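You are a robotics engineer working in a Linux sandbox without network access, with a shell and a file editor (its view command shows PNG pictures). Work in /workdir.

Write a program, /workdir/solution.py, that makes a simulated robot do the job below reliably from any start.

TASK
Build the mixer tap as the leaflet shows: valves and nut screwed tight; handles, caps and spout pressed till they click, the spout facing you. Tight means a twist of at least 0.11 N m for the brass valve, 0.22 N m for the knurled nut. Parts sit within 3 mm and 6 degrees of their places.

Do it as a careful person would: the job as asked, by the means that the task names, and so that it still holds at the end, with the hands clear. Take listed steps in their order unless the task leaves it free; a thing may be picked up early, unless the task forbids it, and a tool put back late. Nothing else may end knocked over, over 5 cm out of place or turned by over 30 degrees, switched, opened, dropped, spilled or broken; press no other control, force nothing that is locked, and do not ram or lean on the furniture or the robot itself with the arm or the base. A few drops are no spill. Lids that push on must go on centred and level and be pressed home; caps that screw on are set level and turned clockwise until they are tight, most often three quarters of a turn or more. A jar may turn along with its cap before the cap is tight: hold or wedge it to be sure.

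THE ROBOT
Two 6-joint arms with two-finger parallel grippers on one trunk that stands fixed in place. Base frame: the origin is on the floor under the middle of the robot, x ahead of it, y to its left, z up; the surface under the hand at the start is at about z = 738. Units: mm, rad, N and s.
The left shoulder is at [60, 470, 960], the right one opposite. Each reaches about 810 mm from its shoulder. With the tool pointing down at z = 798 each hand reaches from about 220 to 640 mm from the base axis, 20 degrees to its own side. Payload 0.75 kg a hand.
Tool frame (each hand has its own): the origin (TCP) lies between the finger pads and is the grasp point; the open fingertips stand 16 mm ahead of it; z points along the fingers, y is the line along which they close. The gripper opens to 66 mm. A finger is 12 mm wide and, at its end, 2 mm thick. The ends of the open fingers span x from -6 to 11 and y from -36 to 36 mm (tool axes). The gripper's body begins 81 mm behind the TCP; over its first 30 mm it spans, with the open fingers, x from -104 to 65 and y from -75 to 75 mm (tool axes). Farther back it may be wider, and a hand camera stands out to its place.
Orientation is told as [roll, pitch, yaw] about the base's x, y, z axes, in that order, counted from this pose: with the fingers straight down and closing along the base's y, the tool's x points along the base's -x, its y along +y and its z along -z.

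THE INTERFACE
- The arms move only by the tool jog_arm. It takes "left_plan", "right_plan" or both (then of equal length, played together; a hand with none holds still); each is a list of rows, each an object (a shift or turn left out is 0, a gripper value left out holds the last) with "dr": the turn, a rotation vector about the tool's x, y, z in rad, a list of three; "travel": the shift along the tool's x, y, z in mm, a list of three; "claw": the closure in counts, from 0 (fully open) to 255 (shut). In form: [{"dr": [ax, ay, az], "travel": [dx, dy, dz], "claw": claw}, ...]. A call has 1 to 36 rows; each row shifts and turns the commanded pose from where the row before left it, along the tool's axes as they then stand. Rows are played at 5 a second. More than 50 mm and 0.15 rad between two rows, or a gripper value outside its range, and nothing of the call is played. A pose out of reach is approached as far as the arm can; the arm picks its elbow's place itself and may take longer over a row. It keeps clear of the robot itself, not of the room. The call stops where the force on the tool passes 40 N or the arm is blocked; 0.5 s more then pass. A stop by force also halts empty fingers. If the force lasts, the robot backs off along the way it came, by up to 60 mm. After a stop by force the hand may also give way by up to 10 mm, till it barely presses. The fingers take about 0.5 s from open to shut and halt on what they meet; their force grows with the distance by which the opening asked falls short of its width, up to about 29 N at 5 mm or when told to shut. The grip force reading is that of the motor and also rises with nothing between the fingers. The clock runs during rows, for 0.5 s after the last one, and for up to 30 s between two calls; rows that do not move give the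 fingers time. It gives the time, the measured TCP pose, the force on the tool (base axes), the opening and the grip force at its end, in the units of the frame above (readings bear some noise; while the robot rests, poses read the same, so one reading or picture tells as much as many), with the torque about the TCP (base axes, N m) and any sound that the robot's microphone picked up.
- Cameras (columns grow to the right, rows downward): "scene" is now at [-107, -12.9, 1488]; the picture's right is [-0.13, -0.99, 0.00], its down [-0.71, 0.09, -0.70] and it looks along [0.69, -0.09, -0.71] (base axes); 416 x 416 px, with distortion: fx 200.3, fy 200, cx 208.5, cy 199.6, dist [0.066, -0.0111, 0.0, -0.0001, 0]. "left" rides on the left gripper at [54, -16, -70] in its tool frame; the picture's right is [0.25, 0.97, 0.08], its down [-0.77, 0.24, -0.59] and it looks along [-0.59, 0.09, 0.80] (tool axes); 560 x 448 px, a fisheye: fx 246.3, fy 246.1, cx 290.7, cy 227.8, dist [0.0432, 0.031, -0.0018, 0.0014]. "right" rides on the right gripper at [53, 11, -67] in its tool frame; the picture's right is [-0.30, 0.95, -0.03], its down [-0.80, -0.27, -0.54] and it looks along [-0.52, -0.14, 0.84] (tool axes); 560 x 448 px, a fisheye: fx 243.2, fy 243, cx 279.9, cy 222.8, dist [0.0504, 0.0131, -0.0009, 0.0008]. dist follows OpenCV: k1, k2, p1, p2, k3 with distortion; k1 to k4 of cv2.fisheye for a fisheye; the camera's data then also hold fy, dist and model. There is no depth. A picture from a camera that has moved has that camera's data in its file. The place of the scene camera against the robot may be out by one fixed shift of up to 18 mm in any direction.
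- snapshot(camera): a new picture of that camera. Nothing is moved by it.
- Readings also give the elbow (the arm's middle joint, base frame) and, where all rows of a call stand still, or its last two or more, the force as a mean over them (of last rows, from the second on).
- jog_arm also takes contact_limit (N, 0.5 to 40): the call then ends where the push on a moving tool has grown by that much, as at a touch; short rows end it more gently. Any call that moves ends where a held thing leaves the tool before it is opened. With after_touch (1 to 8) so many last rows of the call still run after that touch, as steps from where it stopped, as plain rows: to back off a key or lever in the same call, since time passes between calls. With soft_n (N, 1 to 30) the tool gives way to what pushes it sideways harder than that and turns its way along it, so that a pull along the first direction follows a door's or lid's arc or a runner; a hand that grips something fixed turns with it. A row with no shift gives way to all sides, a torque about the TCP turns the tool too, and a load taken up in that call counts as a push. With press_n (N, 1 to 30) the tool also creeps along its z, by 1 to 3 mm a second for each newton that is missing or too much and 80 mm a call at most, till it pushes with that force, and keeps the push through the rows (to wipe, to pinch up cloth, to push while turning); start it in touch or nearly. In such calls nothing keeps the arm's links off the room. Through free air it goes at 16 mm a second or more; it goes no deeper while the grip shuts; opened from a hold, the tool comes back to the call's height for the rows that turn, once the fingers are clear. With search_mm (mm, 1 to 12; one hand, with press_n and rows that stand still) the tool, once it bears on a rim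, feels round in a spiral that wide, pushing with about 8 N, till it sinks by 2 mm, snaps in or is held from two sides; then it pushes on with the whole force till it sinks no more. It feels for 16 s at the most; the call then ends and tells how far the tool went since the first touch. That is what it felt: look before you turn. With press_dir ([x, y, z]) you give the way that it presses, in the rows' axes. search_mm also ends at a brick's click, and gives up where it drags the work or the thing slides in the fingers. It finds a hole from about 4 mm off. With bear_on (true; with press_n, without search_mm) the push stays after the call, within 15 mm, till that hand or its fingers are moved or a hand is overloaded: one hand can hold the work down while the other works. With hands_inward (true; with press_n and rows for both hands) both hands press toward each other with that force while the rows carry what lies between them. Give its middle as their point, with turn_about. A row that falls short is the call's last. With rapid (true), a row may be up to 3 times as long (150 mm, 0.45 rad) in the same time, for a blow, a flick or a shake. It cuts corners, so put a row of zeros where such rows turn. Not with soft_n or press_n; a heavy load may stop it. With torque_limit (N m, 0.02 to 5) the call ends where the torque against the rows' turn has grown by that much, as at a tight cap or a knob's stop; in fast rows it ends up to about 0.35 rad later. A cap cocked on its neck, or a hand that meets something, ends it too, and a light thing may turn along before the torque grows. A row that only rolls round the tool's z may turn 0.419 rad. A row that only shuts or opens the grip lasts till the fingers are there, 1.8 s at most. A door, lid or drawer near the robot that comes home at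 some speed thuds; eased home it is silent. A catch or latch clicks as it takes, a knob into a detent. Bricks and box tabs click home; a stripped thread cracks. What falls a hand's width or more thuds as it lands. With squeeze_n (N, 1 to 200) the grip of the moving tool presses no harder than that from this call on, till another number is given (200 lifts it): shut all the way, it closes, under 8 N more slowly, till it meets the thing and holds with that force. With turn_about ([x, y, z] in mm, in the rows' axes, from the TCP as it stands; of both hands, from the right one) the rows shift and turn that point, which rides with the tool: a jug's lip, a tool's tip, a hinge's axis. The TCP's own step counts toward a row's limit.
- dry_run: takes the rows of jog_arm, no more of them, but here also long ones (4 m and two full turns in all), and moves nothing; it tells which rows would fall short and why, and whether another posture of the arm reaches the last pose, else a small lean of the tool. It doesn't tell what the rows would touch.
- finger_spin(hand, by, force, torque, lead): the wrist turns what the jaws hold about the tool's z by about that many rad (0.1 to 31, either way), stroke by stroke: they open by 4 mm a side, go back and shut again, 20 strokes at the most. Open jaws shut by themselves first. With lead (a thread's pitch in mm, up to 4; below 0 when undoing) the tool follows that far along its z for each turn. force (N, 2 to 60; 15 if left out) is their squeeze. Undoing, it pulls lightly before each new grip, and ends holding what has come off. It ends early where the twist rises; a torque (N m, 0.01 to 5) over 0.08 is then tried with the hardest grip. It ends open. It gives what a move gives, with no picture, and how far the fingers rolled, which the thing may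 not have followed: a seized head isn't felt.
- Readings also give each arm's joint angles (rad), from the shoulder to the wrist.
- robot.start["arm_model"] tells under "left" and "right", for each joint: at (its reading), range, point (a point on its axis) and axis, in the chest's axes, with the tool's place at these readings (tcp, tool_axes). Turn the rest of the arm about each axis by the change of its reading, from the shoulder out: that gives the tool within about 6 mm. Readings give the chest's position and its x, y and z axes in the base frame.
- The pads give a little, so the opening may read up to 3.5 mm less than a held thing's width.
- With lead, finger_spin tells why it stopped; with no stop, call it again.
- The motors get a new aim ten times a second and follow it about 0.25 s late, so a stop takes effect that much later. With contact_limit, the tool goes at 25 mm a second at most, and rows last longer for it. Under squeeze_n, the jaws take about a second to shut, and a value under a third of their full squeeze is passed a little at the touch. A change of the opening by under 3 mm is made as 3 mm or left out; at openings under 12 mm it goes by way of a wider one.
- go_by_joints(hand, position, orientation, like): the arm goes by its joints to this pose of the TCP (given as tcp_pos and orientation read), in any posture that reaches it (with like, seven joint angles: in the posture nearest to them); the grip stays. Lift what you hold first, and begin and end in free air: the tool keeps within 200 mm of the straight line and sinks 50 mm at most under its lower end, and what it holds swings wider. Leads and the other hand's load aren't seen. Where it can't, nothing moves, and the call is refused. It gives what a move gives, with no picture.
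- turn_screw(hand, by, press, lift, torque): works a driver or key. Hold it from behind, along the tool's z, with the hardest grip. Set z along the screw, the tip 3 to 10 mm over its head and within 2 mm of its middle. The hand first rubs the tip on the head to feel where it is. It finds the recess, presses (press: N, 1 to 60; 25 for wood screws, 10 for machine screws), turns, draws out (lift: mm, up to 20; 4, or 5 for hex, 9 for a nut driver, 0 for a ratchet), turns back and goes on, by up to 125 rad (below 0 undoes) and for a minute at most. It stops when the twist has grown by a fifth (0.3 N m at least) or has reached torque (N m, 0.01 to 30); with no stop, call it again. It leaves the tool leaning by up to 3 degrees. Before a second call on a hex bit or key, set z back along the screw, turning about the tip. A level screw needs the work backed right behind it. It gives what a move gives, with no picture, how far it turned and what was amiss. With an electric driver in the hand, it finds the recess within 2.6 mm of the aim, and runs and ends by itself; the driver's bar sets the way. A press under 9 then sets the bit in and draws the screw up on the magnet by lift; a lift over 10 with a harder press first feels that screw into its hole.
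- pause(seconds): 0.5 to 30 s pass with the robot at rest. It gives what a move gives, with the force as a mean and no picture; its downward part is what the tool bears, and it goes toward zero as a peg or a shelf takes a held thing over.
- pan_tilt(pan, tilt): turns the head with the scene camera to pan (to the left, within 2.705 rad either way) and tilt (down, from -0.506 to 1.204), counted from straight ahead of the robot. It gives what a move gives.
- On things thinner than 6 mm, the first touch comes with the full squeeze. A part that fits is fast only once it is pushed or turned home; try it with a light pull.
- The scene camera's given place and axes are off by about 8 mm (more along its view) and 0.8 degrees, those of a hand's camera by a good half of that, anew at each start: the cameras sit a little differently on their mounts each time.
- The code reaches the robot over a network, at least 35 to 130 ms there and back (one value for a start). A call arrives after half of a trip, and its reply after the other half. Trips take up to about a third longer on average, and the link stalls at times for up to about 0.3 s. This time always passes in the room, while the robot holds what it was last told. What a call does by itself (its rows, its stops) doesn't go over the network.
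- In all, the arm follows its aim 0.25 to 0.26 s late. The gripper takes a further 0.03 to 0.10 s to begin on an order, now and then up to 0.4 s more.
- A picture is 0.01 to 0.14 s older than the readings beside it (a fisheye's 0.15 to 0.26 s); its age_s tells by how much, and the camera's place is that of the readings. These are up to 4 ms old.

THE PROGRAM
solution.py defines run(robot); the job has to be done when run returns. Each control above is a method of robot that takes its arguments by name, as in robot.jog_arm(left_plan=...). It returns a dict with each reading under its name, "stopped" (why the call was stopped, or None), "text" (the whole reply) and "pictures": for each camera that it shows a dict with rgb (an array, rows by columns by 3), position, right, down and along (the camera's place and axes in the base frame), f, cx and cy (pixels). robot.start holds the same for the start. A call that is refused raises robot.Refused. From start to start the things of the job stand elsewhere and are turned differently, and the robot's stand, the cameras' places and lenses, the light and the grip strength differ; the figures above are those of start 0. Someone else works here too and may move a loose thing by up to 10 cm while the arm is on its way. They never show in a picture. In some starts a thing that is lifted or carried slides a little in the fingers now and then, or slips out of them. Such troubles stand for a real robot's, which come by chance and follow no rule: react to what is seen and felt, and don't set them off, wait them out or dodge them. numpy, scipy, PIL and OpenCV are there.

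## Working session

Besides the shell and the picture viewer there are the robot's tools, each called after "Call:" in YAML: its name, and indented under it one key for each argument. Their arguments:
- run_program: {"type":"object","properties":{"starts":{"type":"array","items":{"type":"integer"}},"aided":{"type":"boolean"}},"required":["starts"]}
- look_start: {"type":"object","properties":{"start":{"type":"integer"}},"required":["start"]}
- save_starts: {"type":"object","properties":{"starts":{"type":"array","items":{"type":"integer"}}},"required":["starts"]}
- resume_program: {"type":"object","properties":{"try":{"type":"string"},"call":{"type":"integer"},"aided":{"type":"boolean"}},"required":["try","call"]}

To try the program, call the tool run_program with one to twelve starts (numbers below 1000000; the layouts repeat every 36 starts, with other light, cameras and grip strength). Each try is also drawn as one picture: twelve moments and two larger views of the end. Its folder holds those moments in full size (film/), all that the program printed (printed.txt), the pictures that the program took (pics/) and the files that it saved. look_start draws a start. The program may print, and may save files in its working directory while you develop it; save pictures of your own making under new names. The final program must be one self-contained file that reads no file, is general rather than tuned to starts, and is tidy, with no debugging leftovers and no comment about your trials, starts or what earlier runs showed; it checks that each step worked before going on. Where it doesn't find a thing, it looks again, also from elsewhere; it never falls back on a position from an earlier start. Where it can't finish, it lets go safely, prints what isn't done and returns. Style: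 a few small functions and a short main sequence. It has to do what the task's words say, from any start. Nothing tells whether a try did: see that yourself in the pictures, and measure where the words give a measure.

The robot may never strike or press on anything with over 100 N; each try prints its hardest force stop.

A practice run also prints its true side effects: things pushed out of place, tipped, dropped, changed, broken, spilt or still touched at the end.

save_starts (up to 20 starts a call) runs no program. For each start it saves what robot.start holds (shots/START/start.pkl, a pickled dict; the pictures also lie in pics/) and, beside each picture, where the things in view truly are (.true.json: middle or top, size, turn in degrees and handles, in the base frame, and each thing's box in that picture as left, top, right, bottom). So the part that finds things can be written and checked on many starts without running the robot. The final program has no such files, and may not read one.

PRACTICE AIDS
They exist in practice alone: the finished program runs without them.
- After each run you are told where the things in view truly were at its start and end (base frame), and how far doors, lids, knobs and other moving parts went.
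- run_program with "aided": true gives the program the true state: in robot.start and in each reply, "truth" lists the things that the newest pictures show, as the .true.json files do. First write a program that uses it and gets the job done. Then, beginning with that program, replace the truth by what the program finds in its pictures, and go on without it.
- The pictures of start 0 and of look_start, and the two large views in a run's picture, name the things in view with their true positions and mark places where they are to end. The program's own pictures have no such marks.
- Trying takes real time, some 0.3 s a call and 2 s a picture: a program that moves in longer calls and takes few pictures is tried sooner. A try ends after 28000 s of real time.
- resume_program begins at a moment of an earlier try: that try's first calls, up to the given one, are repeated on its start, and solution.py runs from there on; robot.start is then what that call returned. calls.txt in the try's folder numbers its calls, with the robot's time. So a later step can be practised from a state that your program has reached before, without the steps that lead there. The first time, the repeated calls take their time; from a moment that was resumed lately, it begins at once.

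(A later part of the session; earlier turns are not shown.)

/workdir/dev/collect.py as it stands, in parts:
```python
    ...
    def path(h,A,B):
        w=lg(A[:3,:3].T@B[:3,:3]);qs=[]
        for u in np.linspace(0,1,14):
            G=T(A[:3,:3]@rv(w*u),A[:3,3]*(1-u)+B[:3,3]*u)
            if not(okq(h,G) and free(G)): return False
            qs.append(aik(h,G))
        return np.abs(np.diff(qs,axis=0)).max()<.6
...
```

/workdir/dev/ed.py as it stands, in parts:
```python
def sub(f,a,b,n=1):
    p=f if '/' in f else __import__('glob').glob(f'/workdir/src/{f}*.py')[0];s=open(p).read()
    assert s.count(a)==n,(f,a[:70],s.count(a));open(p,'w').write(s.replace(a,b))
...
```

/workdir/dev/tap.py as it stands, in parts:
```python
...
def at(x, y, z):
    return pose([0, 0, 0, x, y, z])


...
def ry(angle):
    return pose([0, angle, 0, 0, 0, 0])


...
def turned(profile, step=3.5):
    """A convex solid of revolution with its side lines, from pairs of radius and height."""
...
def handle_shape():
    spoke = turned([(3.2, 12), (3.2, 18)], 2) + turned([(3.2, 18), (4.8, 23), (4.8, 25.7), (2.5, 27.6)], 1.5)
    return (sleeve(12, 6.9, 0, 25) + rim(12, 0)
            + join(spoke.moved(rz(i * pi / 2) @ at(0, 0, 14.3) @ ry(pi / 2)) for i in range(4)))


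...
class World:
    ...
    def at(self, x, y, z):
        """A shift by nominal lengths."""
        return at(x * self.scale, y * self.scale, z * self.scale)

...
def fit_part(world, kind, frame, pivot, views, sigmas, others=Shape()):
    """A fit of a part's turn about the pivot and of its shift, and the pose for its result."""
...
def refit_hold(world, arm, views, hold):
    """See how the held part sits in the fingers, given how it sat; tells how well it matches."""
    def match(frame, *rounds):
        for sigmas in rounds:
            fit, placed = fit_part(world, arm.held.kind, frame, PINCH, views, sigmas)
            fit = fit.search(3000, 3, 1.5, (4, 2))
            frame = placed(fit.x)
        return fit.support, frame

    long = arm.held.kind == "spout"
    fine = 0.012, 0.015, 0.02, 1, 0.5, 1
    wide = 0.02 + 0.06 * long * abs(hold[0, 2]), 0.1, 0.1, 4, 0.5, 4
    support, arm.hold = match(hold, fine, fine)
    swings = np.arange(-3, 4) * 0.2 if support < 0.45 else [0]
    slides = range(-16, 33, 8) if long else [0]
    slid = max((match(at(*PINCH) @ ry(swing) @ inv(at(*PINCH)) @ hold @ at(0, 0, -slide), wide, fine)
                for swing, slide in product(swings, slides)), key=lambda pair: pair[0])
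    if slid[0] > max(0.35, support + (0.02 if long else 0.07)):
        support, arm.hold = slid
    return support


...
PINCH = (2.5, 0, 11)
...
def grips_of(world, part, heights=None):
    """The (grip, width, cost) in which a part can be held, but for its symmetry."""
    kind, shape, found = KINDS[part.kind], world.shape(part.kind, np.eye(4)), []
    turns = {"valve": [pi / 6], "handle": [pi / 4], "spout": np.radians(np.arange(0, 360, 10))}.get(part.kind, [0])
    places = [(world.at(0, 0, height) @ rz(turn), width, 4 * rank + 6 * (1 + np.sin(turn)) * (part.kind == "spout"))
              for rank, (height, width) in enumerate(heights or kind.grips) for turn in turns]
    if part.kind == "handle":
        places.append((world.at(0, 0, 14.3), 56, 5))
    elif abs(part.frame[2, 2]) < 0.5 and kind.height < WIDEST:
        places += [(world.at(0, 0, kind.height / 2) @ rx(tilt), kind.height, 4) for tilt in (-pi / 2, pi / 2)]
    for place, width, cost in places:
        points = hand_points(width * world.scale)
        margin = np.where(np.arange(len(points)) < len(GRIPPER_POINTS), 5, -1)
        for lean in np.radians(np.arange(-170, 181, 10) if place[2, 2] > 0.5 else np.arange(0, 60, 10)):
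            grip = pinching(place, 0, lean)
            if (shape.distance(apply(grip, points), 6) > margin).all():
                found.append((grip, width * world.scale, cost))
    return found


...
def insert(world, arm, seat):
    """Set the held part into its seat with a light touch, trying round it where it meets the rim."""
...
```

```bash
cd /workdir && sed -n 1500,2021p solution.py
```

```text
        view.tints = tint_map(world, view)
    find_parts(world, views)


# ---------------------------------------------------------------- bringing the work within reach

def take_hold(world, arm, tool, opening):
    """Bring the open fingers round something on the board; tool() tells where by the latest picture."""
    arm.open(opening)
    world.travel(arm, tool() @ at(0, 0, -75))
    if not world.look(arm).located:
        raise Failed("the board is not where it was")
    arm.settle(tool() @ at(0, 0, -45), tool() @ at(0, 0, -28), 2)
    arm.move(tool(), 5)


def let_go(world, arms):
    for arm in arms:
        arm.relax()
    for arm in arms:
        arm.open(arm.width + 14)
        arm.move(arm.tool @ at(0, 0, -75))
        arm.anchor()
        arm.open()
        arm.busy = False
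    if not any([world.look(arm, wide=True).located for arm in arms]):
        raise Failed("the board is not where it was")


def best_grip(arm, frames, grips, width, obstacles):
    """The cost and the best of these grips on something that is to go through the frames."""
    tools = np.array([frame @ grips for frame in frames])
    costs, best = strain(arm, tools).max(0), (np.inf, None)
    for i in np.argsort(costs):
        if costs[i] < best[0] - 0.2 and np.abs(np.diff(arm.inverse(tools[:, i]), axis=0)).max() < 2:
            cost = (costs[i] + crowding(arm, tools[0, i], width, obstacles)
                    + max(crowding(arm, tool, width, Shape()) for tool in tools[::-4, i]))
            best = (cost, grips[i]) if cost < best[0] else best
    return best


def set_aside(world, part, body, keep_out):
    uncover(world, [part])
    seats = [body @ seat for kind, _, x in STEPS if kind == part.kind for seat in seats_of(world, kind, x)]
    put_down(world, best_relay(world, part, seats, keep_out))


def swing_spout(world, spout):
    """Swing the spout a quarter turn in its holder, with the fingers as a fork over its arch."""
    arm, foot, yaw = world.arms[1], at(*spout.frame[:3, 3]), yaw_of(inv(world.board) @ spout.frame)
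    angles = np.linspace(0, pi / 2 * (yaw < pi / 4) - yaw, 20)
    turns = np.array([inv(spout.frame) @ foot @ rz(angle) @ inv(foot) @ spout.frame for angle in angles])
    grips = np.array([pinching(world.at(0, -48, 175), turn) for turn in (-pi / 2, pi / 2)])
    cost, grip = best_grip(arm, spout.frame @ turns, grips, WIDEST, world.obstacles(spout))
    if cost < np.inf:
        take_hold(world, arm, lambda: spout.frame @ grip, WIDEST)
        arm.open(26)
        arm.follow(arm.inverse(spout.frame @ turns @ grip), push=0)
        spout.frame = spout.frame @ turns[-1]
        let_go(world, [arm])
        if refit(world, spout, [world.look(arm)], (0.02, 0.02, 0.15, 3, 3, 0.5)) < 0.35:
            raise Failed("the spout did not swing")


def uncover(world, parts):
    """Swing the spout away if one of these parts lies under it."""
    for spout, part in product(world.standing(*parts), set(parts) & set(world.standing())):
        if spout.kind == "spout" and spout.seat is None and spout.frame[2, 2] > 0.9:
            outlet = apply(spout.frame @ scaled(world.scale), (0, -96, 105))
            if norm((middle_of(world, part) - outlet)[:2]) < (60 if part.kind == "cap" else 75):
                swing_spout(world, spout)
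                return


def slide_board(world, goal):
    """Slide the board over the table, each hand holding one of its pegs."""
    frames = [between(world.board, goal, u) for u in np.linspace(0, 1, 21)]
    for part in world.standing():
        points = world.shape(part.kind, part.frame).edges[:, 0]
        on_table = points[:, 2].min() < goal[2, 3] - 4
        if on_table and min(world.shape("board", frame).distance(points).min() for frame in frames) < 15:
            set_aside(world, part, world.body, Shape())
    for arm in world.arms:
        options = []
        for x, y, width in ((270, -95, 38), (190, 0, 45)):
            grips = np.array([pinching(world.at(-arm.sign * x, y, 9), i * pi / 12, lean)
                              for i in range(24) for lean in np.radians(np.arange(-40, 41, 10))])
            options.append((*best_grip(arm, frames, grips, width, world.obstacles()), width))
        cost, grip, width = min(options, key=lambda option: option[0])
        if cost == np.inf:
            raise Failed("no peg of the board is free")
        take_hold(world, arm, lambda: world.board @ grip, width)
        arm.busy = True
    for arm in world.arms:
        arm.shut()
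    holds = [inv(world.board) @ arm.tool for arm in world.arms]
    frames = [between(world.board, goal, u) for u in np.linspace(0, 1, 21)]
    reply = world.robot.jog_arm(**{f"{arm.side}_plan": arm.rows_along(arm.inverse(frames @ hold), 0)
                                   for arm, hold in zip(world.arms, holds)})
    for arm in world.arms:
        arm.read(reply)
    (a, b), (c, d) = [hold[:3, 3] for hold in holds], [arm.tool[:3, 3] for arm in world.arms]
    yaw = np.arctan2(*(d - c)[1::-1]) - np.arctan2(*(b - a)[1::-1])
    board = at(*(c + d) / 2) @ rz(yaw) @ at(*(a + b) / -2)
    world.shifted(board, board @ inv(world.board) @ world.body)
    let_go(world, world.arms)


def reach_to(world, points):
    """How far each point is from each shoulder, seen from above."""
    return np.array([norm((points - arm.shoulder)[..., :2], axis=-1) for arm in world.arms])


def for_turning(reach):
    return max(0, reach[:, 1].min() - 425) / 18


def for_building(reach):
    return max(0, reach.min(0).max() - 540) / 8 + (reach[:, 1] - 610).clip(0).sum() / 35


def for_spout(reach):
    return max(0, reach[1, 1] - 500) / 20


def bring_near(world, stretch):
    """Slide the board to lessen the stretch: a cost of each arm's reach to the body's three seats."""
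    def flaw(board):
        reach = reach_to(world, apply(board @ inv(world.board) @ world.body, [(-80, 0, 0), (0, 0, 0), (80, 0, 0)]))
        front = apply(board @ scaled(world.scale), [(-390, -150, 0), (390, -150, 0)])[:, 0].min()
        return stretch(reach) + max(0, 225 - front) / 3 + norm((board - world.board)[:2, 3]) / 100

    best = min((world.berth @ at(x, y, 0) for x in range(-160, 201, 10) for y in range(-100, 1, 10)), key=flaw)
    if flaw(world.board) > flaw(best) + 1.5:
        slide_board(world, best)


def plan_turn(world, angle):
    """The poses through which the body is carried to turn it, and the loose parts in its way."""
    def gaps(frames, things):
        middles, radii = map(np.array, zip(*things))
        local = np.einsum("fij,tj->fti", inv(frames), np.c_[middles, np.ones(len(middles))])[..., :2]
        return norm((np.abs(local) - np.multiply((130, 55), world.scale)).clip(0), axis=2).min(0) - radii

    loose = [part for part in world.standing() if part.seat is None]
    parts = [(middle_of(world, part), 28 if part.kind in ("handle", "valve") else 22) for part in loose]
    pegs = [piece[1:] for piece in world.shape("board", world.board).solids[1:]]
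    room, near = (np.minimum(9, gaps([world.body], things) - 1) for things in (pegs, parts))
    even, best = np.linspace(0, 1, 33), (np.inf, None, None)
    early, late = (3 * even).clip(0, 1), (1.5 * even - 0.5).clip(0, 1)
    orders = (early, late), (even, even), (1 - early[::-1], 1 - late[::-1])
    for x, y, (shifts, turns) in product(range(-30, 31, 10), range(-70, 71, 10), orders):
        way = apply(world.board, (x, y, 0)) - world.body[:3, 3]
        frames = np.array([at(*way * s) @ world.body @ rz(angle * t) for s, t in zip(shifts, turns)])
        clear, struck = gaps(frames, pegs), gaps(frames, parts) < near
        before, after = reach_to(world, frames[[0, -1], :3, 3]).min(0)
        cost = (2.5 * struck.sum() + 3 * (room - clear).clip(0).sum() + max(0, 18 - clear.min()) / 6 + norm(way) / 50
                + max(0, before - after) / 30 + max(0, after - 480) / 15 + max(0, 335 - frames[-1, 0, 3]) / 5)
        if cost < best[0]:
            best = cost, frames, [part for part, hit in zip(loose, struck) if hit]
    return best[1:]


def carry_body(world, frames):
    """Take the body by its middle, ease its weight and slide it through these poses while the grip lasts."""
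    grips = np.array([pinching(world.at(0, 0, 33), turn, lean) for turn in (0, pi) for lean in (0, -0.2, 0.2)])
    cost, grip, arm = min(((*best_grip(arm, frames, grips, WIDEST, world.obstacles()), arm) for arm in world.arms),
                          key=lambda option: option[0] + norm(frames[0, :3, 3] - option[2].shoulder) / 20)
    if cost == np.inf:
        raise Failed("the body is out of reach")
    moves = inv(world.body) @ frames
    take_hold(world, arm, lambda: world.body @ grip, WIDEST)
    arm.shut()
    start, width, grip = arm.tool, arm.width, inv(world.body) @ arm.tool
    legs = np.array_split(world.body @ moves @ grip, 11)
    rise, pried = 0, 0
    arm.move(at(0, 0, 7) @ start, push=-12)
    for leg in legs + [legs[-1][-1:]] * 2:
        if arm.stopped or abs(pried) > 0.25 or (rise > 12 and abs(arm.twist) > 0.3):
            break
        arm.follow(arm.inverse(at(0, 0, min(rise + 8, 14)) @ leg @ rz(pried + arm.twist / 16)), push=-12)
        rise, pried = (arm.tool - start)[2, 3], np.copysign(arm.width - width, arm.twist) / 20
    arm.move(at(0, 0, -rise) @ arm.tool, 2, push=-6 * (not arm.stopped))
    world.shifted(world.board, arm.tool @ rz(-pried) @ inv(grip))
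    let_go(world, [arm])


def face_front(world):
    """Turn the body till its labels face the robot, and bring it to where both hands can work on it."""
    for _ in range(10):
        angle = wrap(-pi / 2 - yaw_of(world.body) + yaw_of(world.board) - yaw_of(world.berth))
        bring_near(world, for_turning if abs(angle) > 0.14 else for_building)
        if abs(angle) <= 0.14:
            return
        frames, in_way = plan_turn(world, np.clip(angle, -2.4, 2.4))
        if in_way:
            set_aside(world, in_way[0], frames[-1], join(world.shape("body", frame) for frame in frames[::2]))
        else:
            carry_body(world, frames)
    raise Failed("the body does not come round")


def put_back(world):
    """Slide the board back to where it lay."""
    for _ in range(3):
        if norm((world.board - world.berth)[:2, 3]) < 20:
            return
        slide_board(world, world.berth)
    raise Failed("the board does not go back")


# ---------------------------------------------------------------- building the tap

def seats_of(world, kind, x):
    """The poses on the body in which a part may be set down."""
    return [world.at(x, 0, KINDS[kind].rest) @ rz(i * pi / 12) for i in range(4 if kind == "valve" else 1)]


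def fetch(world, kind, colour, x):
    """Take a part so that it can go on its seat; if need be, lay it down elsewhere first."""
    if kind == "spout" and not any(arm.held for arm in world.arms):
        bring_near(world, for_spout)
    for _ in range(4):
        parts = [arm.held for arm in world.arms if arm.held] or world.loose(kind, colour)
        uncover(world, parts)
        seats = [world.body @ seat for seat in seats_of(world, kind, x)]
        carry = min((best_carry(world, part, beginnings(world, part), seats) for part in parts),
                    key=lambda carry: min(carry.cost, 99) + norm((carry.part.frame - seats[0])[:2, 3]) / 50)
        if carry.cost < np.inf:
            seat = inv(world.body) @ carry.frame
            pick(world, carry)
            return carry.arm, seat
        put_down(world, best_relay(world, carry.part, seats))
    raise Failed(f"the {kind} can't be brought to its seat")


def lift_off(arm):
    """Lift the held part off the tap, unless a light pull shows that its seat has caught it."""
    start = arm.tool
    arm.move(at(0, 0, 16) @ start, 4, push=0)
    free = (arm.tool - start)[2, 3] > 3.5
    arm.move(at(0, 0, 30 * free) @ start, 4, push=0)
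    return free


def insert(world, arm, seat):
    """Set the held part into its seat with a light touch, trying round it where it meets the rim."""
    kind = KINDS[arm.held.kind]
    depth, off = (kind.entry - kind.rest) * world.scale, (0, 0)

    def goal(height):
        return at(*off, height) @ world.body @ seat @ inv(arm.hold)

    world.travel(arm, goal(depth + 35))
    if arm.held.kind == "spout":
        stand_by(world, world.other(arm))
    world.ear.clicked, heights = False, []
    for attempt in range(12):
        off = around(1, 0.7 * np.sqrt(attempt), phase=2.4 * attempt)[0, :2]
        watch(world, arm, lambda: arm.run_in(goal(depth + 16), goal(depth + 7)))
        if arm.settle(goal(depth + 16), goal(depth + 6), 0.9) > 4.5:
            raise Failed(f"the {arm.held.kind} does not come over its seat")
        heights.append(lower(arm, goal, depth, 0))
        deep_enough = max(2, depth / 2) + min(3, 0.6 * attempt)
        if heights[-1] < min(deep_enough, min(heights) + 1) or world.ear.clicked or not lift_off(arm):
            return
    raise Failed(f"the {arm.held.kind} does not go in")


def swivel(world, arm, seat):
    """Turn the held part in its seat to point the right way; False if it already does, or is fast."""
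    foot = at(*(arm.tool @ arm.hold)[:3, 3])
    angle = yaw_of(world.body @ seat @ inv(arm.tool @ arm.hold))
    if world.ear.clicked or abs(angle) < 0.022:
        return False
    arm.move(at(0, 0, 1) @ foot @ rz(angle) @ inv(foot) @ arm.tool, 4, push=0)
    return True


def square_up(world, arm, seat):
    """Look and swivel by turns, where the held part has to point a certain way."""
    for _ in range(3 if KINDS[arm.held.kind].sides <= 4 and not world.ear.clicked else 0):
        watch(world, arm)
        if not swivel(world, arm, seat):
            return


def push_home(arm, most):
    """Push down harder and harder, till it clicks or has sunk that far."""
    start = arm.tool
    for push in range(5, 33, 3):
        sunk = (start - arm.tool)[2, 3]
        if arm.ear.clicked or arm.stopped or sunk > most or arm.force[2] > 36:
            return
        arm.move(at(0, 0, -sunk) @ start, push=push)


def inspect(world, arm, part):
    """Look at a part on the tap, at the spout or in doubt from more sides; tells the height of its foot."""
    views, seat = [], part.seat
    for yaw in (None, -1, 1):
        tool = yaw and viewpoint(world, arm, apply(world.body @ seat, (0, 0, KINDS[part.kind].height)), 50, yaw)
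        if tool is not None:
            world.travel(arm, tool)
        views.append(world.look(arm))
        if part.kind == "spout" and len(views) < 3:
            continue
        part.frame = world.body @ seat
        if refit(world, part, views, (0.03, 0.03, 0.08, 0.7, 0.7, 3)) > 0.33 and seat_of(world, part) is not None:
            part.seat = seat_of(world, part)
            part.frame = world.body @ part.seat
            return part.seat[2, 3] / world.scale
    part.seat = None
    raise Failed(f"the {part.kind} is not in its seat")


def arm_over(world, part):
    return min(world.arms, key=lambda arm: norm(part.frame[:3, 3] - arm.shoulder))


def screw(world, part):
    """Turn a part clockwise, stroke by stroke, until it is tight."""
    kind, arm = KINDS[part.kind], arm_over(world, part)
    height, width = kind.grips[0]
    width *= np.cos(pi / kind.sides)
    grips = [pinching(world.at(0, 0, height), i * pi / 3) @ at(PINCH[0], 0, 0) for i in range(6)]
    grip = min(grips, key=lambda grip: abs((arm.inverse(part.frame @ grip) - arm.bias)[5] + 2.35))

    def goal(rise):
        return at(0, 0, rise) @ world.body @ part.seat @ grip

    arm.open()
    world.travel(arm, goal(50))
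    world.look(arm)
    arm.run_in(goal(35), goal(20))
    world.look(arm)
    loose = None
    for _ in range(12):
        arm.settle(goal(10), goal(0), 1)
        arm.shut()
        if not -4.5 < arm.width - width * world.scale < 3.5:
            raise Failed(f"the fingers missed the {part.kind}")
        arm.move(arm.tool, push=3)
        first = arm.angles[5]
        arm.roll(0.3, 0.1, torque_limit=0.12)
        loose = np.clip(arm.twist, 0, 0.2) if loose is None else loose
        if not arm.stopped:
            arm.roll(2.55 - arm.aim[5], 0.145, torque_limit=0.12)
        for _ in range(10 if arm.stopped else 0):
            if arm.twist < loose + kind.twist:
                arm.roll(0.035, 0.1)
        part.fast = arm.twist > loose + kind.twist
        turned = arm.angles[5] - first
        sunk = min(1.8 * turned / (2 * pi), part.seat[2, 3] - kind.level * world.scale)
        part.seat = at(0, 0, -sunk) @ part.seat @ rz(-turned)
        arm.open()
        if part.fast:
            break
        back = (arm.angles[5] + 2.9) // (pi / 3) * pi / 3
        arm.relax()
        arm.roll(-back, 0.4)
        grip = grip @ rz(-back)
    arm.move(at(0, 0, 45) @ arm.tool)
    arm.anchor()
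    return arm


def press(world, part):
    """Press on a part's top with the fingertips."""
    kind, arm = KINDS[part.kind], arm_over(world, part)
    grips = np.array([world.at(0, 0, kind.height) @ rz(i * pi / 6) @ ry(lean) @ DOWN @ at(-3.5, 0, -16)
                      for i in range(12) for lean in (0, 0.15)])
    grip = grips[strain(arm, part.frame @ grips).argmin()]

    def goal(height):
        return at(0, 0, height) @ part.frame @ grip

    arm.open(kind.press_width * world.scale)
    world.travel(arm, goal(35))
    world.look(arm)
    arm.settle(goal(16), goal(5), 0.9)
    world.ear.clicked = False
    arm.run_in(goal(16), goal(-1), push=0)
    push_home(arm, part.seat[2, 3] - kind.level * world.scale + 3)
    sunk = np.clip((goal(0) - arm.tool)[2, 3], 0, part.seat[2, 3] - kind.level * world.scale)
    part.seat, part.fast = at(0, 0, -sunk) @ part.seat, world.ear.clicked or not kind.clicks
    arm.relax()
    arm.move(at(0, 0, 35) @ arm.tool)
    arm.anchor()
    arm.open()
    return arm


def press_collar(world, spout):
    """Take the spout just over its collar, so that the fingers can't slide down, and press it home."""
    seat = seats_of(world, "spout", 0)[0]
    spout.seat = seat @ rz(yaw_of(spout.seat))
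    spout.frame = world.body @ spout.seat
    carries = pickups(world, spout, spout.frame, grips_of(world, spout, [(42, 18.2)]))
    if not carries:
        raise Failed("the spout's collar is out of reach")
    carry = min(carries, key=lambda carry: carry.cost)
    arm = carry.arm
    take_hold(world, arm, lambda: spout.frame @ carry.grip, carry.width + 14)
    arm.shut()
    arm.held, arm.hold = spout, inv(arm.tool) @ spout.frame
    for _ in range(2):
        swivel(world, arm, seat)
    push_home(arm, 6)
    release(world, arm)
    spout.fast = world.ear.clicked


def fasten(world, part):
    """Screw or press a part home where its kind needs that. A click proves it, or else its height."""
    kind = KINDS[part.kind]
    if part.kind == "spout":
        press_collar(world, part)
    elif kind.clicks:
        press(world, part)
    elif kind.twist or kind.press_width:
        arm = screw(world, part) if kind.twist else press(world, part)
        part.fast &= inspect(world, arm, part) < kind.level + 3.5
    else:
        part.fast = True


def mount(world, name, colour, x):
    """One step of the leaflet: put the part on, make it fast and check it."""
    kind = KINDS[name]
    part = next((part for part in world.parts
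                 if part.kind == name and part.seat is not None and abs(part.seat[0, 3] - x) < 20), None)
    if part and kind.clicks and not part.fast:
        part.seat = part = None
    if part is None:
        arm, seat = fetch(world, name, colour, x)
        part = arm.held
        insert(world, arm, seat)
        if kind.clicks:
            square_up(world, arm, seat)
            push_home(arm, 4.5)
            arm.relax()
            square_up(world, arm, seat)
        if norm((arm.tool @ arm.hold - world.body @ seat)[:2, 3]) > 12 and not world.ear.clicked:
            raise Failed(f"the {name} is beside its seat")
        part.seat, part.fast = seat, kind.clicks and world.ear.clicked
        release(world, arm)
        if not part.fast:
            inspect(world, arm, part)
    if not part.fast:
        fasten(world, part)
    if not part.fast:
        raise Failed(f"the {name} is not home")


def back_off(world):
    """Free both hands of whatever they touch, keeping only a part that is truly held."""
    for arm in world.arms:
        arm.relax()
        arm.held, arm.busy = arm.held if arm.width > 3 else None, False
        if arm.from_home > 60:
            if not arm.held:
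                arm.open(arm.width + 12)
            arm.move(at(0, 0, 40) @ arm.tool if arm.held else arm.tool @ at(0, 0, -40), push=0)
        arm.anchor()


def unload(world, *but):
    """Lay down what the hands hold, but for the named kinds."""
    for arm in world.arms:
        if arm.held and arm.held.kind not in but:
            set_aside(world, arm.held, world.body, Shape())


def tried(world, job, *details):
    """Whether a job worked."""
    try:
        job(world, *details)
    except (Failed, ValueError, world.robot.Refused) as trouble:
        print(f"Trouble: {trouble}.")
        return False
    return True


def persist(world, job, *details):
    """Do a job; where it fails, free the hands, look round afresh and try again. Tells whether it got done."""
    for attempt in range(1, 8):
        if tried(world, job, *details):
            return True
        tried(world, back_off)
        if not tried(world, unload, "spout"):
            tried(world, back_off)
        tried(world, look_round, attempt)
    return False


def prepare(world):
    """Find everything, and note where the board lies."""
    for arm in world.arms:
        calibrate(arm)
    for attempt in range(4):
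        if tried(world, look_round, attempt) and len(world.parts) == len(STEPS):
            world.berth = world.board
            return
        back_off(world)
    raise Failed("not all parts are in sight")


def run(robot):
    world, left = World(robot), list(STEPS)
    if tried(world, prepare):
        if not persist(world, face_front):
            print("Not done: the body does not face the robot.")
        while left and persist(world, mount, *left[0]):
            left.pop(0)
        if not persist(world, unload):
            print("Not done: a hand still holds a part.")
        if not persist(world, put_back):
            print("Not done: the board is not back in its place.")
    tried(world, World.park)
    if left:
        print("Not mounted:", ", ".join(name for name, _, _ in left))
```

```bash
cd /workdir && cat tmp/hy3.py; echo ------; cat dev/det.py; echo ------; cat dev/ed.py; echo -----; cat dev/build.py; ls tmp/sv | head -50; df -h . | tail -1
```

```text
import sys;sys.path.insert(0,'/workdir/dev')
from det import *
import re,lab
def spin(w,a,views,frame,sig,rounds=2):
    for r in range(rounds):
        fit,placed=fit_part(w,'handle',frame,PINCH,views,(0.012,0.015,0.02,1,0.5,1));ax=frame[:3,2]
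        fit.spread[:3,:3]+=np.outer(ax,ax)*sig**2
        fit=fit.search(3000,3,1.5,(4,2));frame=placed(fit.x)
    return fit.support,frame
D=[]
for run in sorted(glob.glob('/workdir/runs/04[3-5]_*')):
    try: L=open(run+'/out.txt').read().split('\n')
    except: continue
    for l,nx in zip(L,L[1:]):
        m=re.match(r'\[(\d+)\] +hold .* handle .*T\[(.*)\] y(-?\d+)',l)
        if not m or ' hold ' in nx: continue
        w,a,v=state(run,int(m[1]));D.append((w,a,[beside_fingers(a,v)],int(m[3]),np.array(m[2].split(),float)))
def shape(r0,r,a,b,c,rt,z=14.3):
    spoke = turned([(r0, 12), (r0, 18)], 2) + turned([(r0, 18), (r, a), (r, b), (rt, c)], 1.5)
    return sleeve(12, 6.9, 0, 25) + rim(12, 0)+ join(spoke.moved(rz(i * pi / 2) @ at(0, 0, z) @ ry(pi / 2)) for i in range(4))
def test(P):
    SHAPES['handle']=shape(*P);E=[]
    for w,a,V,T,xyz in D:
        e=[]
        for d in (-4,4,0):
            s,H=spin(w,a,V,a.hold@rz(np.radians(d)),.05);M=inv(w.body)@a.tool@H;e.append((np.degrees(yaw_of(M))-T+45)%90-45)
        E.append(e+[s,norm(apply(M,(0,0,12))[:2]/w.scale-xyz[:2])])
    E=np.array(E);return f'{P} rms {np.sqrt((E[:,:3]**2).mean(0))} max {np.abs(E[:,:3]).max(0)} n3 {(np.abs(E[:,:3])>3).sum(0)} s {E[:,3].mean():.3f} xy {np.median(E[:,4]):.2f}'
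from multiprocessing import Pool
for l in Pool(2).imap(test,eval(sys.argv[1])): print(l,flush=True)
------
from see import *
import time,sys,tap,resource;acc=accept
def show(w,p):
    M=inv(w.board)@p.frame;return f"{p.kind[:3]}{apply(inv(w.board),middle_of(w,p)).round().astype(int).tolist()}t{np.degrees(np.arccos(M[2,2].clip(-1,1))):.0f}".replace(' ','')
tilt=lambda p:np.degrees(np.arccos(p.frame[2,2].clip(-1,1)))
if __name__=='__main__':
    for f in sys.argv[1:]:
        w,V,parts,seen=load_survey(f);t=time.time()
        for v in V: v.tints=tint_map(w,v)
        F=[];tap.accept=lambda w,f,l:(F.extend(f),acc(w,f,l))[1];find_parts(w,V);M={id(p):m for m,p in F};bad=[];mar=[]
        for p in parts:
            h=min(w.parts,key=lambda h:norm(middle_of(w,h)-middle_of(w,p)));d=norm(middle_of(w,h)-middle_of(w,p))
            if id(h) not in M and d<20: continue
            if (h.kind,h.colour)!=(p.kind,p.colour) or d>7 or abs(tilt(h)-tilt(p))>8: bad.append(f'{show(w,p)}->{show(w,h)}')
            riv=max([(m,f'{q.kind[:3]}t{tilt(q):.0f}') for m,q in F if (norm(middle_of(w,q)-middle_of(w,h))<20 and (q.kind!=h.kind or q.frame[:3,2]@h.frame[:3,2]<.8)) or (q.kind==h.kind and min(norm(middle_of(w,q)-middle_of(w,o)) for o in w.parts)>20)]+[(0,'')])
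            mar.append((M.get(id(h),0)-riv[0],f'{h.kind[:3]}{M.get(id(h),0):.2f}>{riv[1]}'))
        print(f[10:-4],round(time.time()-t),'s',resource.getrusage(0).ru_maxrss//1024,'MB min',' '.join(f'{m:.2f}{k[:3]}' for m,k in sorted((M[id(p)],p.kind) for p in w.parts if id(p) in M)[:2]),'| margins',' '.join(f'{m:.2f}:{s}' for m,s in sorted(mar)[:3]),'BAD' if bad else '',*bad)
------
def sub(f,a,b,n=1):
    p=f if '/' in f else __import__('glob').glob(f'/workdir/src/{f}*.py')[0];s=open(p).read()
    assert s.count(a)==n,(f,a[:70],s.count(a));open(p,'w').write(s.replace(a,b))
def func(f,name,new):
    """replace a whole function / method"""
    import re
    p=__import__('glob').glob(f'/workdir/src/{f}*.py')[0];s=open(p).read()
    m=re.search(r'^( *)def '+name+r'\(.*?\n(?=\n*(?:^ {0,%d}\S|\Z))'%(len(new)-len(new.lstrip(' '))),s,re.S|re.M);assert m,name
    open(p,'w').write(s[:m.start()]+new.rstrip('\n')+'\n'+s[m.end():])
-----
import glob,sys
src='\n\n'.join(open(f).read() for f in sorted(glob.glob('/workdir/src/*.py')))
open('/workdir/dev/tap.py','w').write(src)
if 'final' in sys.argv: open('/workdir/solution.py','w').write(src)
101_70.pkl
108_70.pkl
110_70.pkl
114_70.pkl
116_70.pkl
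124_70.pkl
125_70.pkl
136_70.pkl
137_70.pkl
140_70.pkl
45_70.pkl
52_70.pkl
59_70.pkl
64_70.pkl
68_70.pkl
74_70.pkl
80_70.pkl
89_70.pkl
92_70.pkl
/dev/vda        252G  9.4G   72G  12% /
```

```bash
cd /workdir && export OMP_NUM_THREADS=1 OPENBLAS_NUM_THREADS=1 && cp solution.py tmp/solution_16of16.py && cp -r src tmp/src_16of16 && cat tmp/off.py && F=($(ls tmp/sv/*.pkl)) && (python dev/det.py ${F[@]:0:10} > tmp/det_old_a.txt 2>&1 & python dev/det.py ${F[@]:10} > tmp/det_old_b.txt 2>&1; wait); cat tmp/det_old_a.txt tmp/det_old_b.txt
```

```text
import sys,time;sys.path[:0]=['/workdir/dev','/workdir/tmp']
from lab import *
from layouts import things
class R:
    def __init__(s,k): s.start=pickle.load(open(f'/workdir/shots/{k}/start.pkl','rb'));s.seen=things(k)
def fake(k):
    r=R(k);w=World(r);b=[t for t in r.seen if t['name']=='tap parts board'][0];o=[t for t in r.seen if t['name']=='tap body'][0];s=b['size'][0]/780
    w.state[12:]=*b['centre'][:2],b['foot_top_z'][0]+12*s,np.radians(b['yaw']),s,*o['centre'][:2],np.radians(o['yaw']);w.parts=true_parts(w);w.berth=w.board
    for a in w.arms: a.angles=a.aim=a.inverse(a.home)
    return w
class V: located=True
def follow(a,path,push=None):
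    z=a.tool[2,3];a.angles=a.aim=np.array(path[-1])
    if push and push<0: a.angles=a.aim=a.inverse(at(0,0,z-a.tool[2,3])@a.tool)
    if (np.abs(np.diff(path,axis=0))>.6).any(): LOG.append('JUMP')
Arm.follow=follow;tap.watch=tap.beside_fingers=lambda *a:None;Arm.jog=lambda *a,**k:None;Arm.anchor=lambda a:None;World.look=lambda *a,**k:V;tap.refit=lambda *a:1;tap.refit_hold=lambda *a:1
Arm.open=lambda a,w=66:setattr(a,'width',min(w,66));Arm.shut=lambda a:setattr(a,'width',getattr(a,'next',50))
hook('pick',before=lambda w,c:(setattr(c.arm,'next',c.width-1),LOG.append(f'{c.part.kind[:2]}{c.arm.side[0].upper()}{lean(c.part.frame@c.grip)}/{lean(c.frame@c.grip)}')))
def ra(a,path,push): follow(a,path)
Arm.rows_along=ra;R.jog_arm=lambda *a,**k:None;rd=Arm.read;Arm.read=lambda a,r:r and rd(a,r)
hook('slide_board',after=lambda r,w,g:LOG.append(f'SL{(inv(w.berth)@g)[:2,3].round().astype(int).tolist()}'.replace(' ','')));hook('carry_body',before=lambda w,f:LOG.append(f'T{np.degrees(yaw_of(inv(f[0])@f[-1])):.0f}m{norm((f[0]-f[-1])[:2,3]):.0f}r{reach_to(w,f[:,:3,3]).min(0).max():.0f}'))
hook('winding',after=lambda r,*a:LOG.append(f'W{len(r)}'),owner=Route)
hook('swing_spout',after=lambda *a:LOG.append('SW'));hook('put_down',after=lambda *a:LOG.append('>'))
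hook('stand_by',before=lambda w,a:LOG.append(f'elbow{w.other(a).angles[2]:.2f} r{reach_to(w,w.body[:3,3])[1]:.0f}'))
def dump(w,k,kind,e):
    os.chdir('/workdir/tmp/fail');keep(w,f'{k}_{kind}',str(e),traceback.format_exc())
def one(k):
    global LOG;LOG=[];w=fake(k);t=time.process_time()
    try: tap.face_front(w);LOG.append(f'yaw{np.degrees(w.state[19]):.0f}');abs(wrap(w.state[19]+pi/2))>.25 and dump(w,k,'yaw','')
    except Failed as e: LOG.append(f'FAIL({e})');dump(w,k,'body',e)
    for kind,colour,x in STEPS:
        os.chdir("/workdir/tmp/st");keep(w,f"{k}_{kind}_{x}")
        try:
            a,seat=tap.fetch(w,kind,colour,x);p=a.held;insert(w,a,seat);release(w,a);p.seat=seat@w.at(0,0,KINDS[kind].level-KINDS[kind].rest);p.frame=w.body@p.seat
        except Failed as e:
            LOG.append(f'FAIL({kind} {str(e)[-14:]}'+''.join(f' @{(inv(w.body)@p.frame)[:2,3].round()} d{min(norm((p.frame[:3,3]-a.shoulder)[:2]) for a in w.arms):.0f}' for p in w.parts if p.kind==kind and p.seat is None)+')')
            dump(w,k,kind,e)
            for a in w.arms: a.held=None;a.angles=a.inverse(a.home)
    try: tap.put_back(w)
    except Failed as e: LOG.append(f'FAIL({e})');dump(w,k,'back',e)
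    return f'{k} '+' '.join(l.replace('0/0','') if l[3:]=='0/0' else l for l in LOG)+f' {time.process_time()-t:.0f}s'
if __name__=='__main__':
    os.system('rm -rf /workdir/tmp/fail;mkdir /workdir/tmp/fail')
    from multiprocessing import Pool
    for l in Pool(2).imap(one,[int(a) for a in sys.argv[1:]] or range(36)): print(l,flush=True)
    import see,glob
    F=sorted(glob.glob('/workdir/tmp/fail/*'));F and see.grid([see.top(pickle.load(open(f,'rb'))[1],f[24:-4]+' '+pickle.load(open(f,'rb'))[2]) for f in F[:15]],3)
_70 49 s 287 MB min 0.54cov 0.54han | margins 0.06:han0.54>hant178 0.11:cov0.54>covt178 0.12:han0.54>hant180 
_70 27 s 357 MB min 0.51han 0.51cov | margins 0.07:han0.51>hant176 0.11:han0.58>hant177 0.12:cov0.52>covt178 
_70 29 s 361 MB min 0.53cov 0.53han | margins 0.10:han0.56>hant179 0.11:han0.53>hant176 0.13:cov0.53>covt152 
_70 29 s 361 MB min 0.52cov 0.53val | margins 0.10:han0.53>hant180 0.11:cov0.52>covt177 0.11:han0.57>hant171 
_70 23 s 366 MB min 0.51spo 0.53han | margins 0.10:han0.53>hant179 0.10:han0.54>hant174 0.12:cov0.59>covt176 
_70 44 s 366 MB min 0.37bus 0.47han | margins 0.04:bus0.37>bust10 0.07:han0.47>hant178 0.08:han0.52>hant178 
_70 41 s 369 MB min 0.52han 0.53val | margins 0.10:han0.52>hant178 0.11:cov0.56>covt151 0.11:han0.57>hant180 
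_70 34 s 369 MB min 0.50han 0.51bus | margins 0.09:han0.57>hant177 0.12:cov0.57>covt177 0.14:han0.50>hant178 
_70 39 s 369 MB min 0.48han 0.52cov | margins 0.06:han0.56>hant178 0.09:cov0.52>covt177 0.10:han0.48>hant179 
_70 28 s 369 MB min 0.53han 0.53han | margins 0.09:han0.53>hant177 0.09:han0.53>hant179 0.12:cov0.53>covt177 
70 47 s 281 MB min 0.45cov 0.47han | margins 0.07:han0.47>hant176 0.07:cov0.45>covt157 0.09:han0.50>hant175 
70 46 s 354 MB min 0.43bus 0.49han | margins 0.08:han0.56>hant179 0.09:bus0.43>bust11 0.10:han0.49>hant179 
70 31 s 361 MB min 0.46han 0.51val | margins 0.09:han0.46>hant177 0.12:cov0.51>covt178 0.12:han0.53>hant175 
70 42 s 364 MB min 0.39bus 0.50cov | margins 0.05:bus0.39>bust15 0.09:han0.51>hant177 0.10:han0.53>hant176 
70 31 s 364 MB min 0.49han 0.49cov | margins 0.08:han0.50>hant179 0.08:han0.49>hant179 0.10:cov0.49>covt176 
70 38 s 364 MB min 0.49han 0.50cov | margins 0.05:han0.49>hant178 0.09:cov0.50>covt154 0.09:han0.50>hant178 
70 28 s 364 MB min 0.50han 0.50cov | margins 0.08:han0.50>hant179 0.09:han0.51>hant176 0.13:cov0.50>covt177 
70 29 s 364 MB min 0.53han 0.53han | margins 0.10:han0.53>hant179 0.11:han0.53>hant174 0.12:cov0.55>covt152 
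70 32 s 364 MB min 0.45han 0.49spo | margins 0.06:han0.45>hant178 0.06:han0.53>hant179 0.11:cov0.51>covt177 
```

```bash
cd /workdir && export OMP_NUM_THREADS=1 OPENBLAS_NUM_THREADS=1 && python - <<'E'
import sys;sys.path.insert(0,'dev')
from ed import *
sub('b_','''    spoke = turned([(3.2, 12), (3.2, 18)], 2) + turned([(3.2, 18), (4.8, 23), (4.8, 25.7), (2.5, 27.6)], 1.5)''','''    spoke = turned([(3.55, 12), (3.55, 18)], 2) + turned([(3.55, 18), (4.9, 22), (4.9, 26.5), (2.8, 28.6)], 1.5)''')
sub('b_','at(0, 0, 14.3) @ ry(pi / 2)','at(0, 0, 14.2) @ ry(pi / 2)')
sub('g1','world.at(0, 0, 14.3), 56, 5','world.at(0, 0, 14.2), 56, 5')
sub('f_','''            fit, placed = fit_part(world, arm.held.kind, frame, PINCH, views, sigmas)
''','''            fit, placed = fit_part(world, arm.held.kind, frame, PINCH, views, sigmas)
            fit.spread[:3, :3] += np.outer(frame[:3, 2], frame[:3, 2]) * spin ** 2
''')
sub('f_','''    long = arm.held.kind == "spout"
''','''    long, spin = arm.held.kind == "spout", 0.05 * (arm.held.kind == "handle")
''')
E
python dev/build.py && diff dev/tap.py solution.py; F=($(ls tmp/sv/*.pkl)) && (python dev/det.py ${F[@]:0:10} > tmp/det_new_a.txt 2>&1 & python dev/det.py ${F[@]:10} > tmp/det_new_b.txt 2>&1; wait); cat tmp/det_new_a.txt tmp/det_new_b.txt
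```

```text
221c221
<     spoke = turned([(3.55, 12), (3.55, 18)], 2) + turned([(3.55, 18), (4.9, 22), (4.9, 26.5), (2.8, 28.6)], 1.5)
---
>     spoke = turned([(3.2, 12), (3.2, 18)], 2) + turned([(3.2, 18), (4.8, 23), (4.8, 25.7), (2.5, 27.6)], 1.5)
223c223
<             + join(spoke.moved(rz(i * pi / 2) @ at(0, 0, 14.2) @ ry(pi / 2)) for i in range(4)))
---
>             + join(spoke.moved(rz(i * pi / 2) @ at(0, 0, 14.3) @ ry(pi / 2)) for i in range(4)))
1007d1006
<             fit.spread[:3, :3] += np.outer(frame[:3, 2], frame[:3, 2]) * spin ** 2
1012c1011
<     long, spin = arm.held.kind == "spout", 0.05 * (arm.held.kind == "handle")
---
>     long = arm.held.kind == "spout"
1115c1114
<         places.append((world.at(0, 0, 14.2), 56, 5))
---
>         places.append((world.at(0, 0, 14.3), 56, 5))
_70 30 s 287 MB min 0.54cov 0.54han | margins 0.07:han0.54>hant179 0.11:cov0.54>covt178 0.13:cov0.54>covt177 
_70 29 s 357 MB min 0.51han 0.51cov | margins 0.08:han0.51>hant176 0.10:han0.58>hant177 0.12:cov0.52>covt178 
_70 29 s 362 MB min 0.52han 0.53cov | margins 0.08:han0.52>hant177 0.10:han0.55>hant179 0.13:cov0.53>covt152 
_70 32 s 362 MB min 0.52cov 0.53val | margins 0.07:han0.53>hant179 0.09:han0.57>hant171 0.11:cov0.52>covt177 
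_70 30 s 367 MB min 0.51spo 0.52han | margins 0.08:han0.52>hant178 0.09:han0.52>hant179 0.12:cov0.59>covt176 
_70 39 s 367 MB min 0.37bus 0.47han | margins 0.04:bus0.37>bust10 0.06:han0.47>hant177 0.09:han0.52>hant178 
_70 28 s 369 MB min 0.50han 0.53val | margins 0.08:han0.50>hant178 0.11:cov0.56>covt151 0.11:han0.57>hant179 
_70 31 s 369 MB min 0.49han 0.51bus | margins 0.08:han0.56>hant178 0.12:cov0.57>covt177 0.12:han0.49>hant177 
_70 37 s 369 MB min 0.50han 0.52cov | margins 0.07:han0.56>hant178 0.09:cov0.52>covt177 0.11:han0.50>hant177 
_70 32 s 369 MB min 0.51han 0.52han | margins 0.08:han0.52>hant180 0.08:han0.51>hant178 0.12:cov0.53>covt177 
70 32 s 282 MB min 0.45cov 0.47han | margins 0.07:han0.47>hant177 0.07:cov0.45>covt157 0.08:han0.49>hant175 
70 48 s 355 MB min 0.43bus 0.47han | margins 0.08:han0.57>hant178 0.09:han0.47>hant177 0.09:bus0.43>bust11 
70 35 s 365 MB min 0.45han 0.51val | margins 0.07:han0.45>hant177 0.12:cov0.51>covt178 0.13:han0.53>hant177 
70 53 s 368 MB min 0.39bus 0.49han | margins 0.05:bus0.39>bust15 0.07:han0.49>hant177 0.10:han0.54>hant176 
70 28 s 371 MB min 0.47han 0.49cov | margins 0.06:han0.47>hant177 0.08:han0.50>hant180 0.10:cov0.49>covt176 
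70 26 s 371 MB min 0.49han 0.50cov | margins 0.06:han0.49>hant178 0.08:han0.50>hant178 0.09:cov0.50>covt154 
70 24 s 371 MB min 0.49han 0.50cov | margins 0.07:han0.51>hant178 0.08:han0.49>hant178 0.13:cov0.50>covt177 
70 27 s 371 MB min 0.51han 0.53han | margins 0.09:han0.51>hant176 0.11:han0.53>hant179 0.12:cov0.55>covt152 
70 29 s 371 MB min 0.46han 0.49spo | margins 0.07:han0.54>hant179 0.08:han0.46>hant176 0.11:cov0.51>covt177 
```

```bash
cd /workdir && export OMP_NUM_THREADS=1 OPENBLAS_NUM_THREADS=1 && timeout 570 python tmp/off.py > tmp/off_new.txt 2>&1; wc -l tmp/off_new.txt; grep -c FAIL tmp/off_new.txt; grep -oE "^[0-9]+|ha[LR][0-9/]*( >)?|FAIL\([^)]*\)|JUMP" tmp/off_new.txt | tr '\n' ' '
```

```text
26 tmp/off_new.txt
1
0 haR haR30/30 1 haL10/10 haR10/10 2 haL > haR haR 3 haL10/10 haR10/10 4 haL > haR10/10 haR20/20 5 haL haR20/20 6 haL11/0 > haL20/20 haL50/50 7 haL10/10 haR 8 haR20/20 haR 9 haR10/10 haR 10 haL20/20 haR 11 haL haR 12 haL20/20 haR 13 haL haL 14 haR haR20/20 15 haL haL 16 haL20/20 haR20/20 17 haL > haL > haL haL 18 FAIL(valve ve is in sight) haL haR 19 haR10/10 haL10/10 > haR40/40 20 haL10/10 haR10/10 21 haL haR10/10 haL 22 haR > haR10/10 haL > haR 23 haL10/10 haR 24 haL haR10/10 25 haL haR 
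```

```bash
cd /workdir && pkill -f tmp/off.py; python dev/build.py final && cmp dev/tap.py solution.py && python -c "import solution; print('ok')" && awk 'length>120' solution.py | wc -l
```

```text
ok
0
```

```bash
cd /workdir && cmp dev/tap.py solution.py && diff solution.py tmp/solution_16of16.py | grep -c '^<'; ls runs | tail -3
```

```text
5
049_start223
049_start224
049_start225
```

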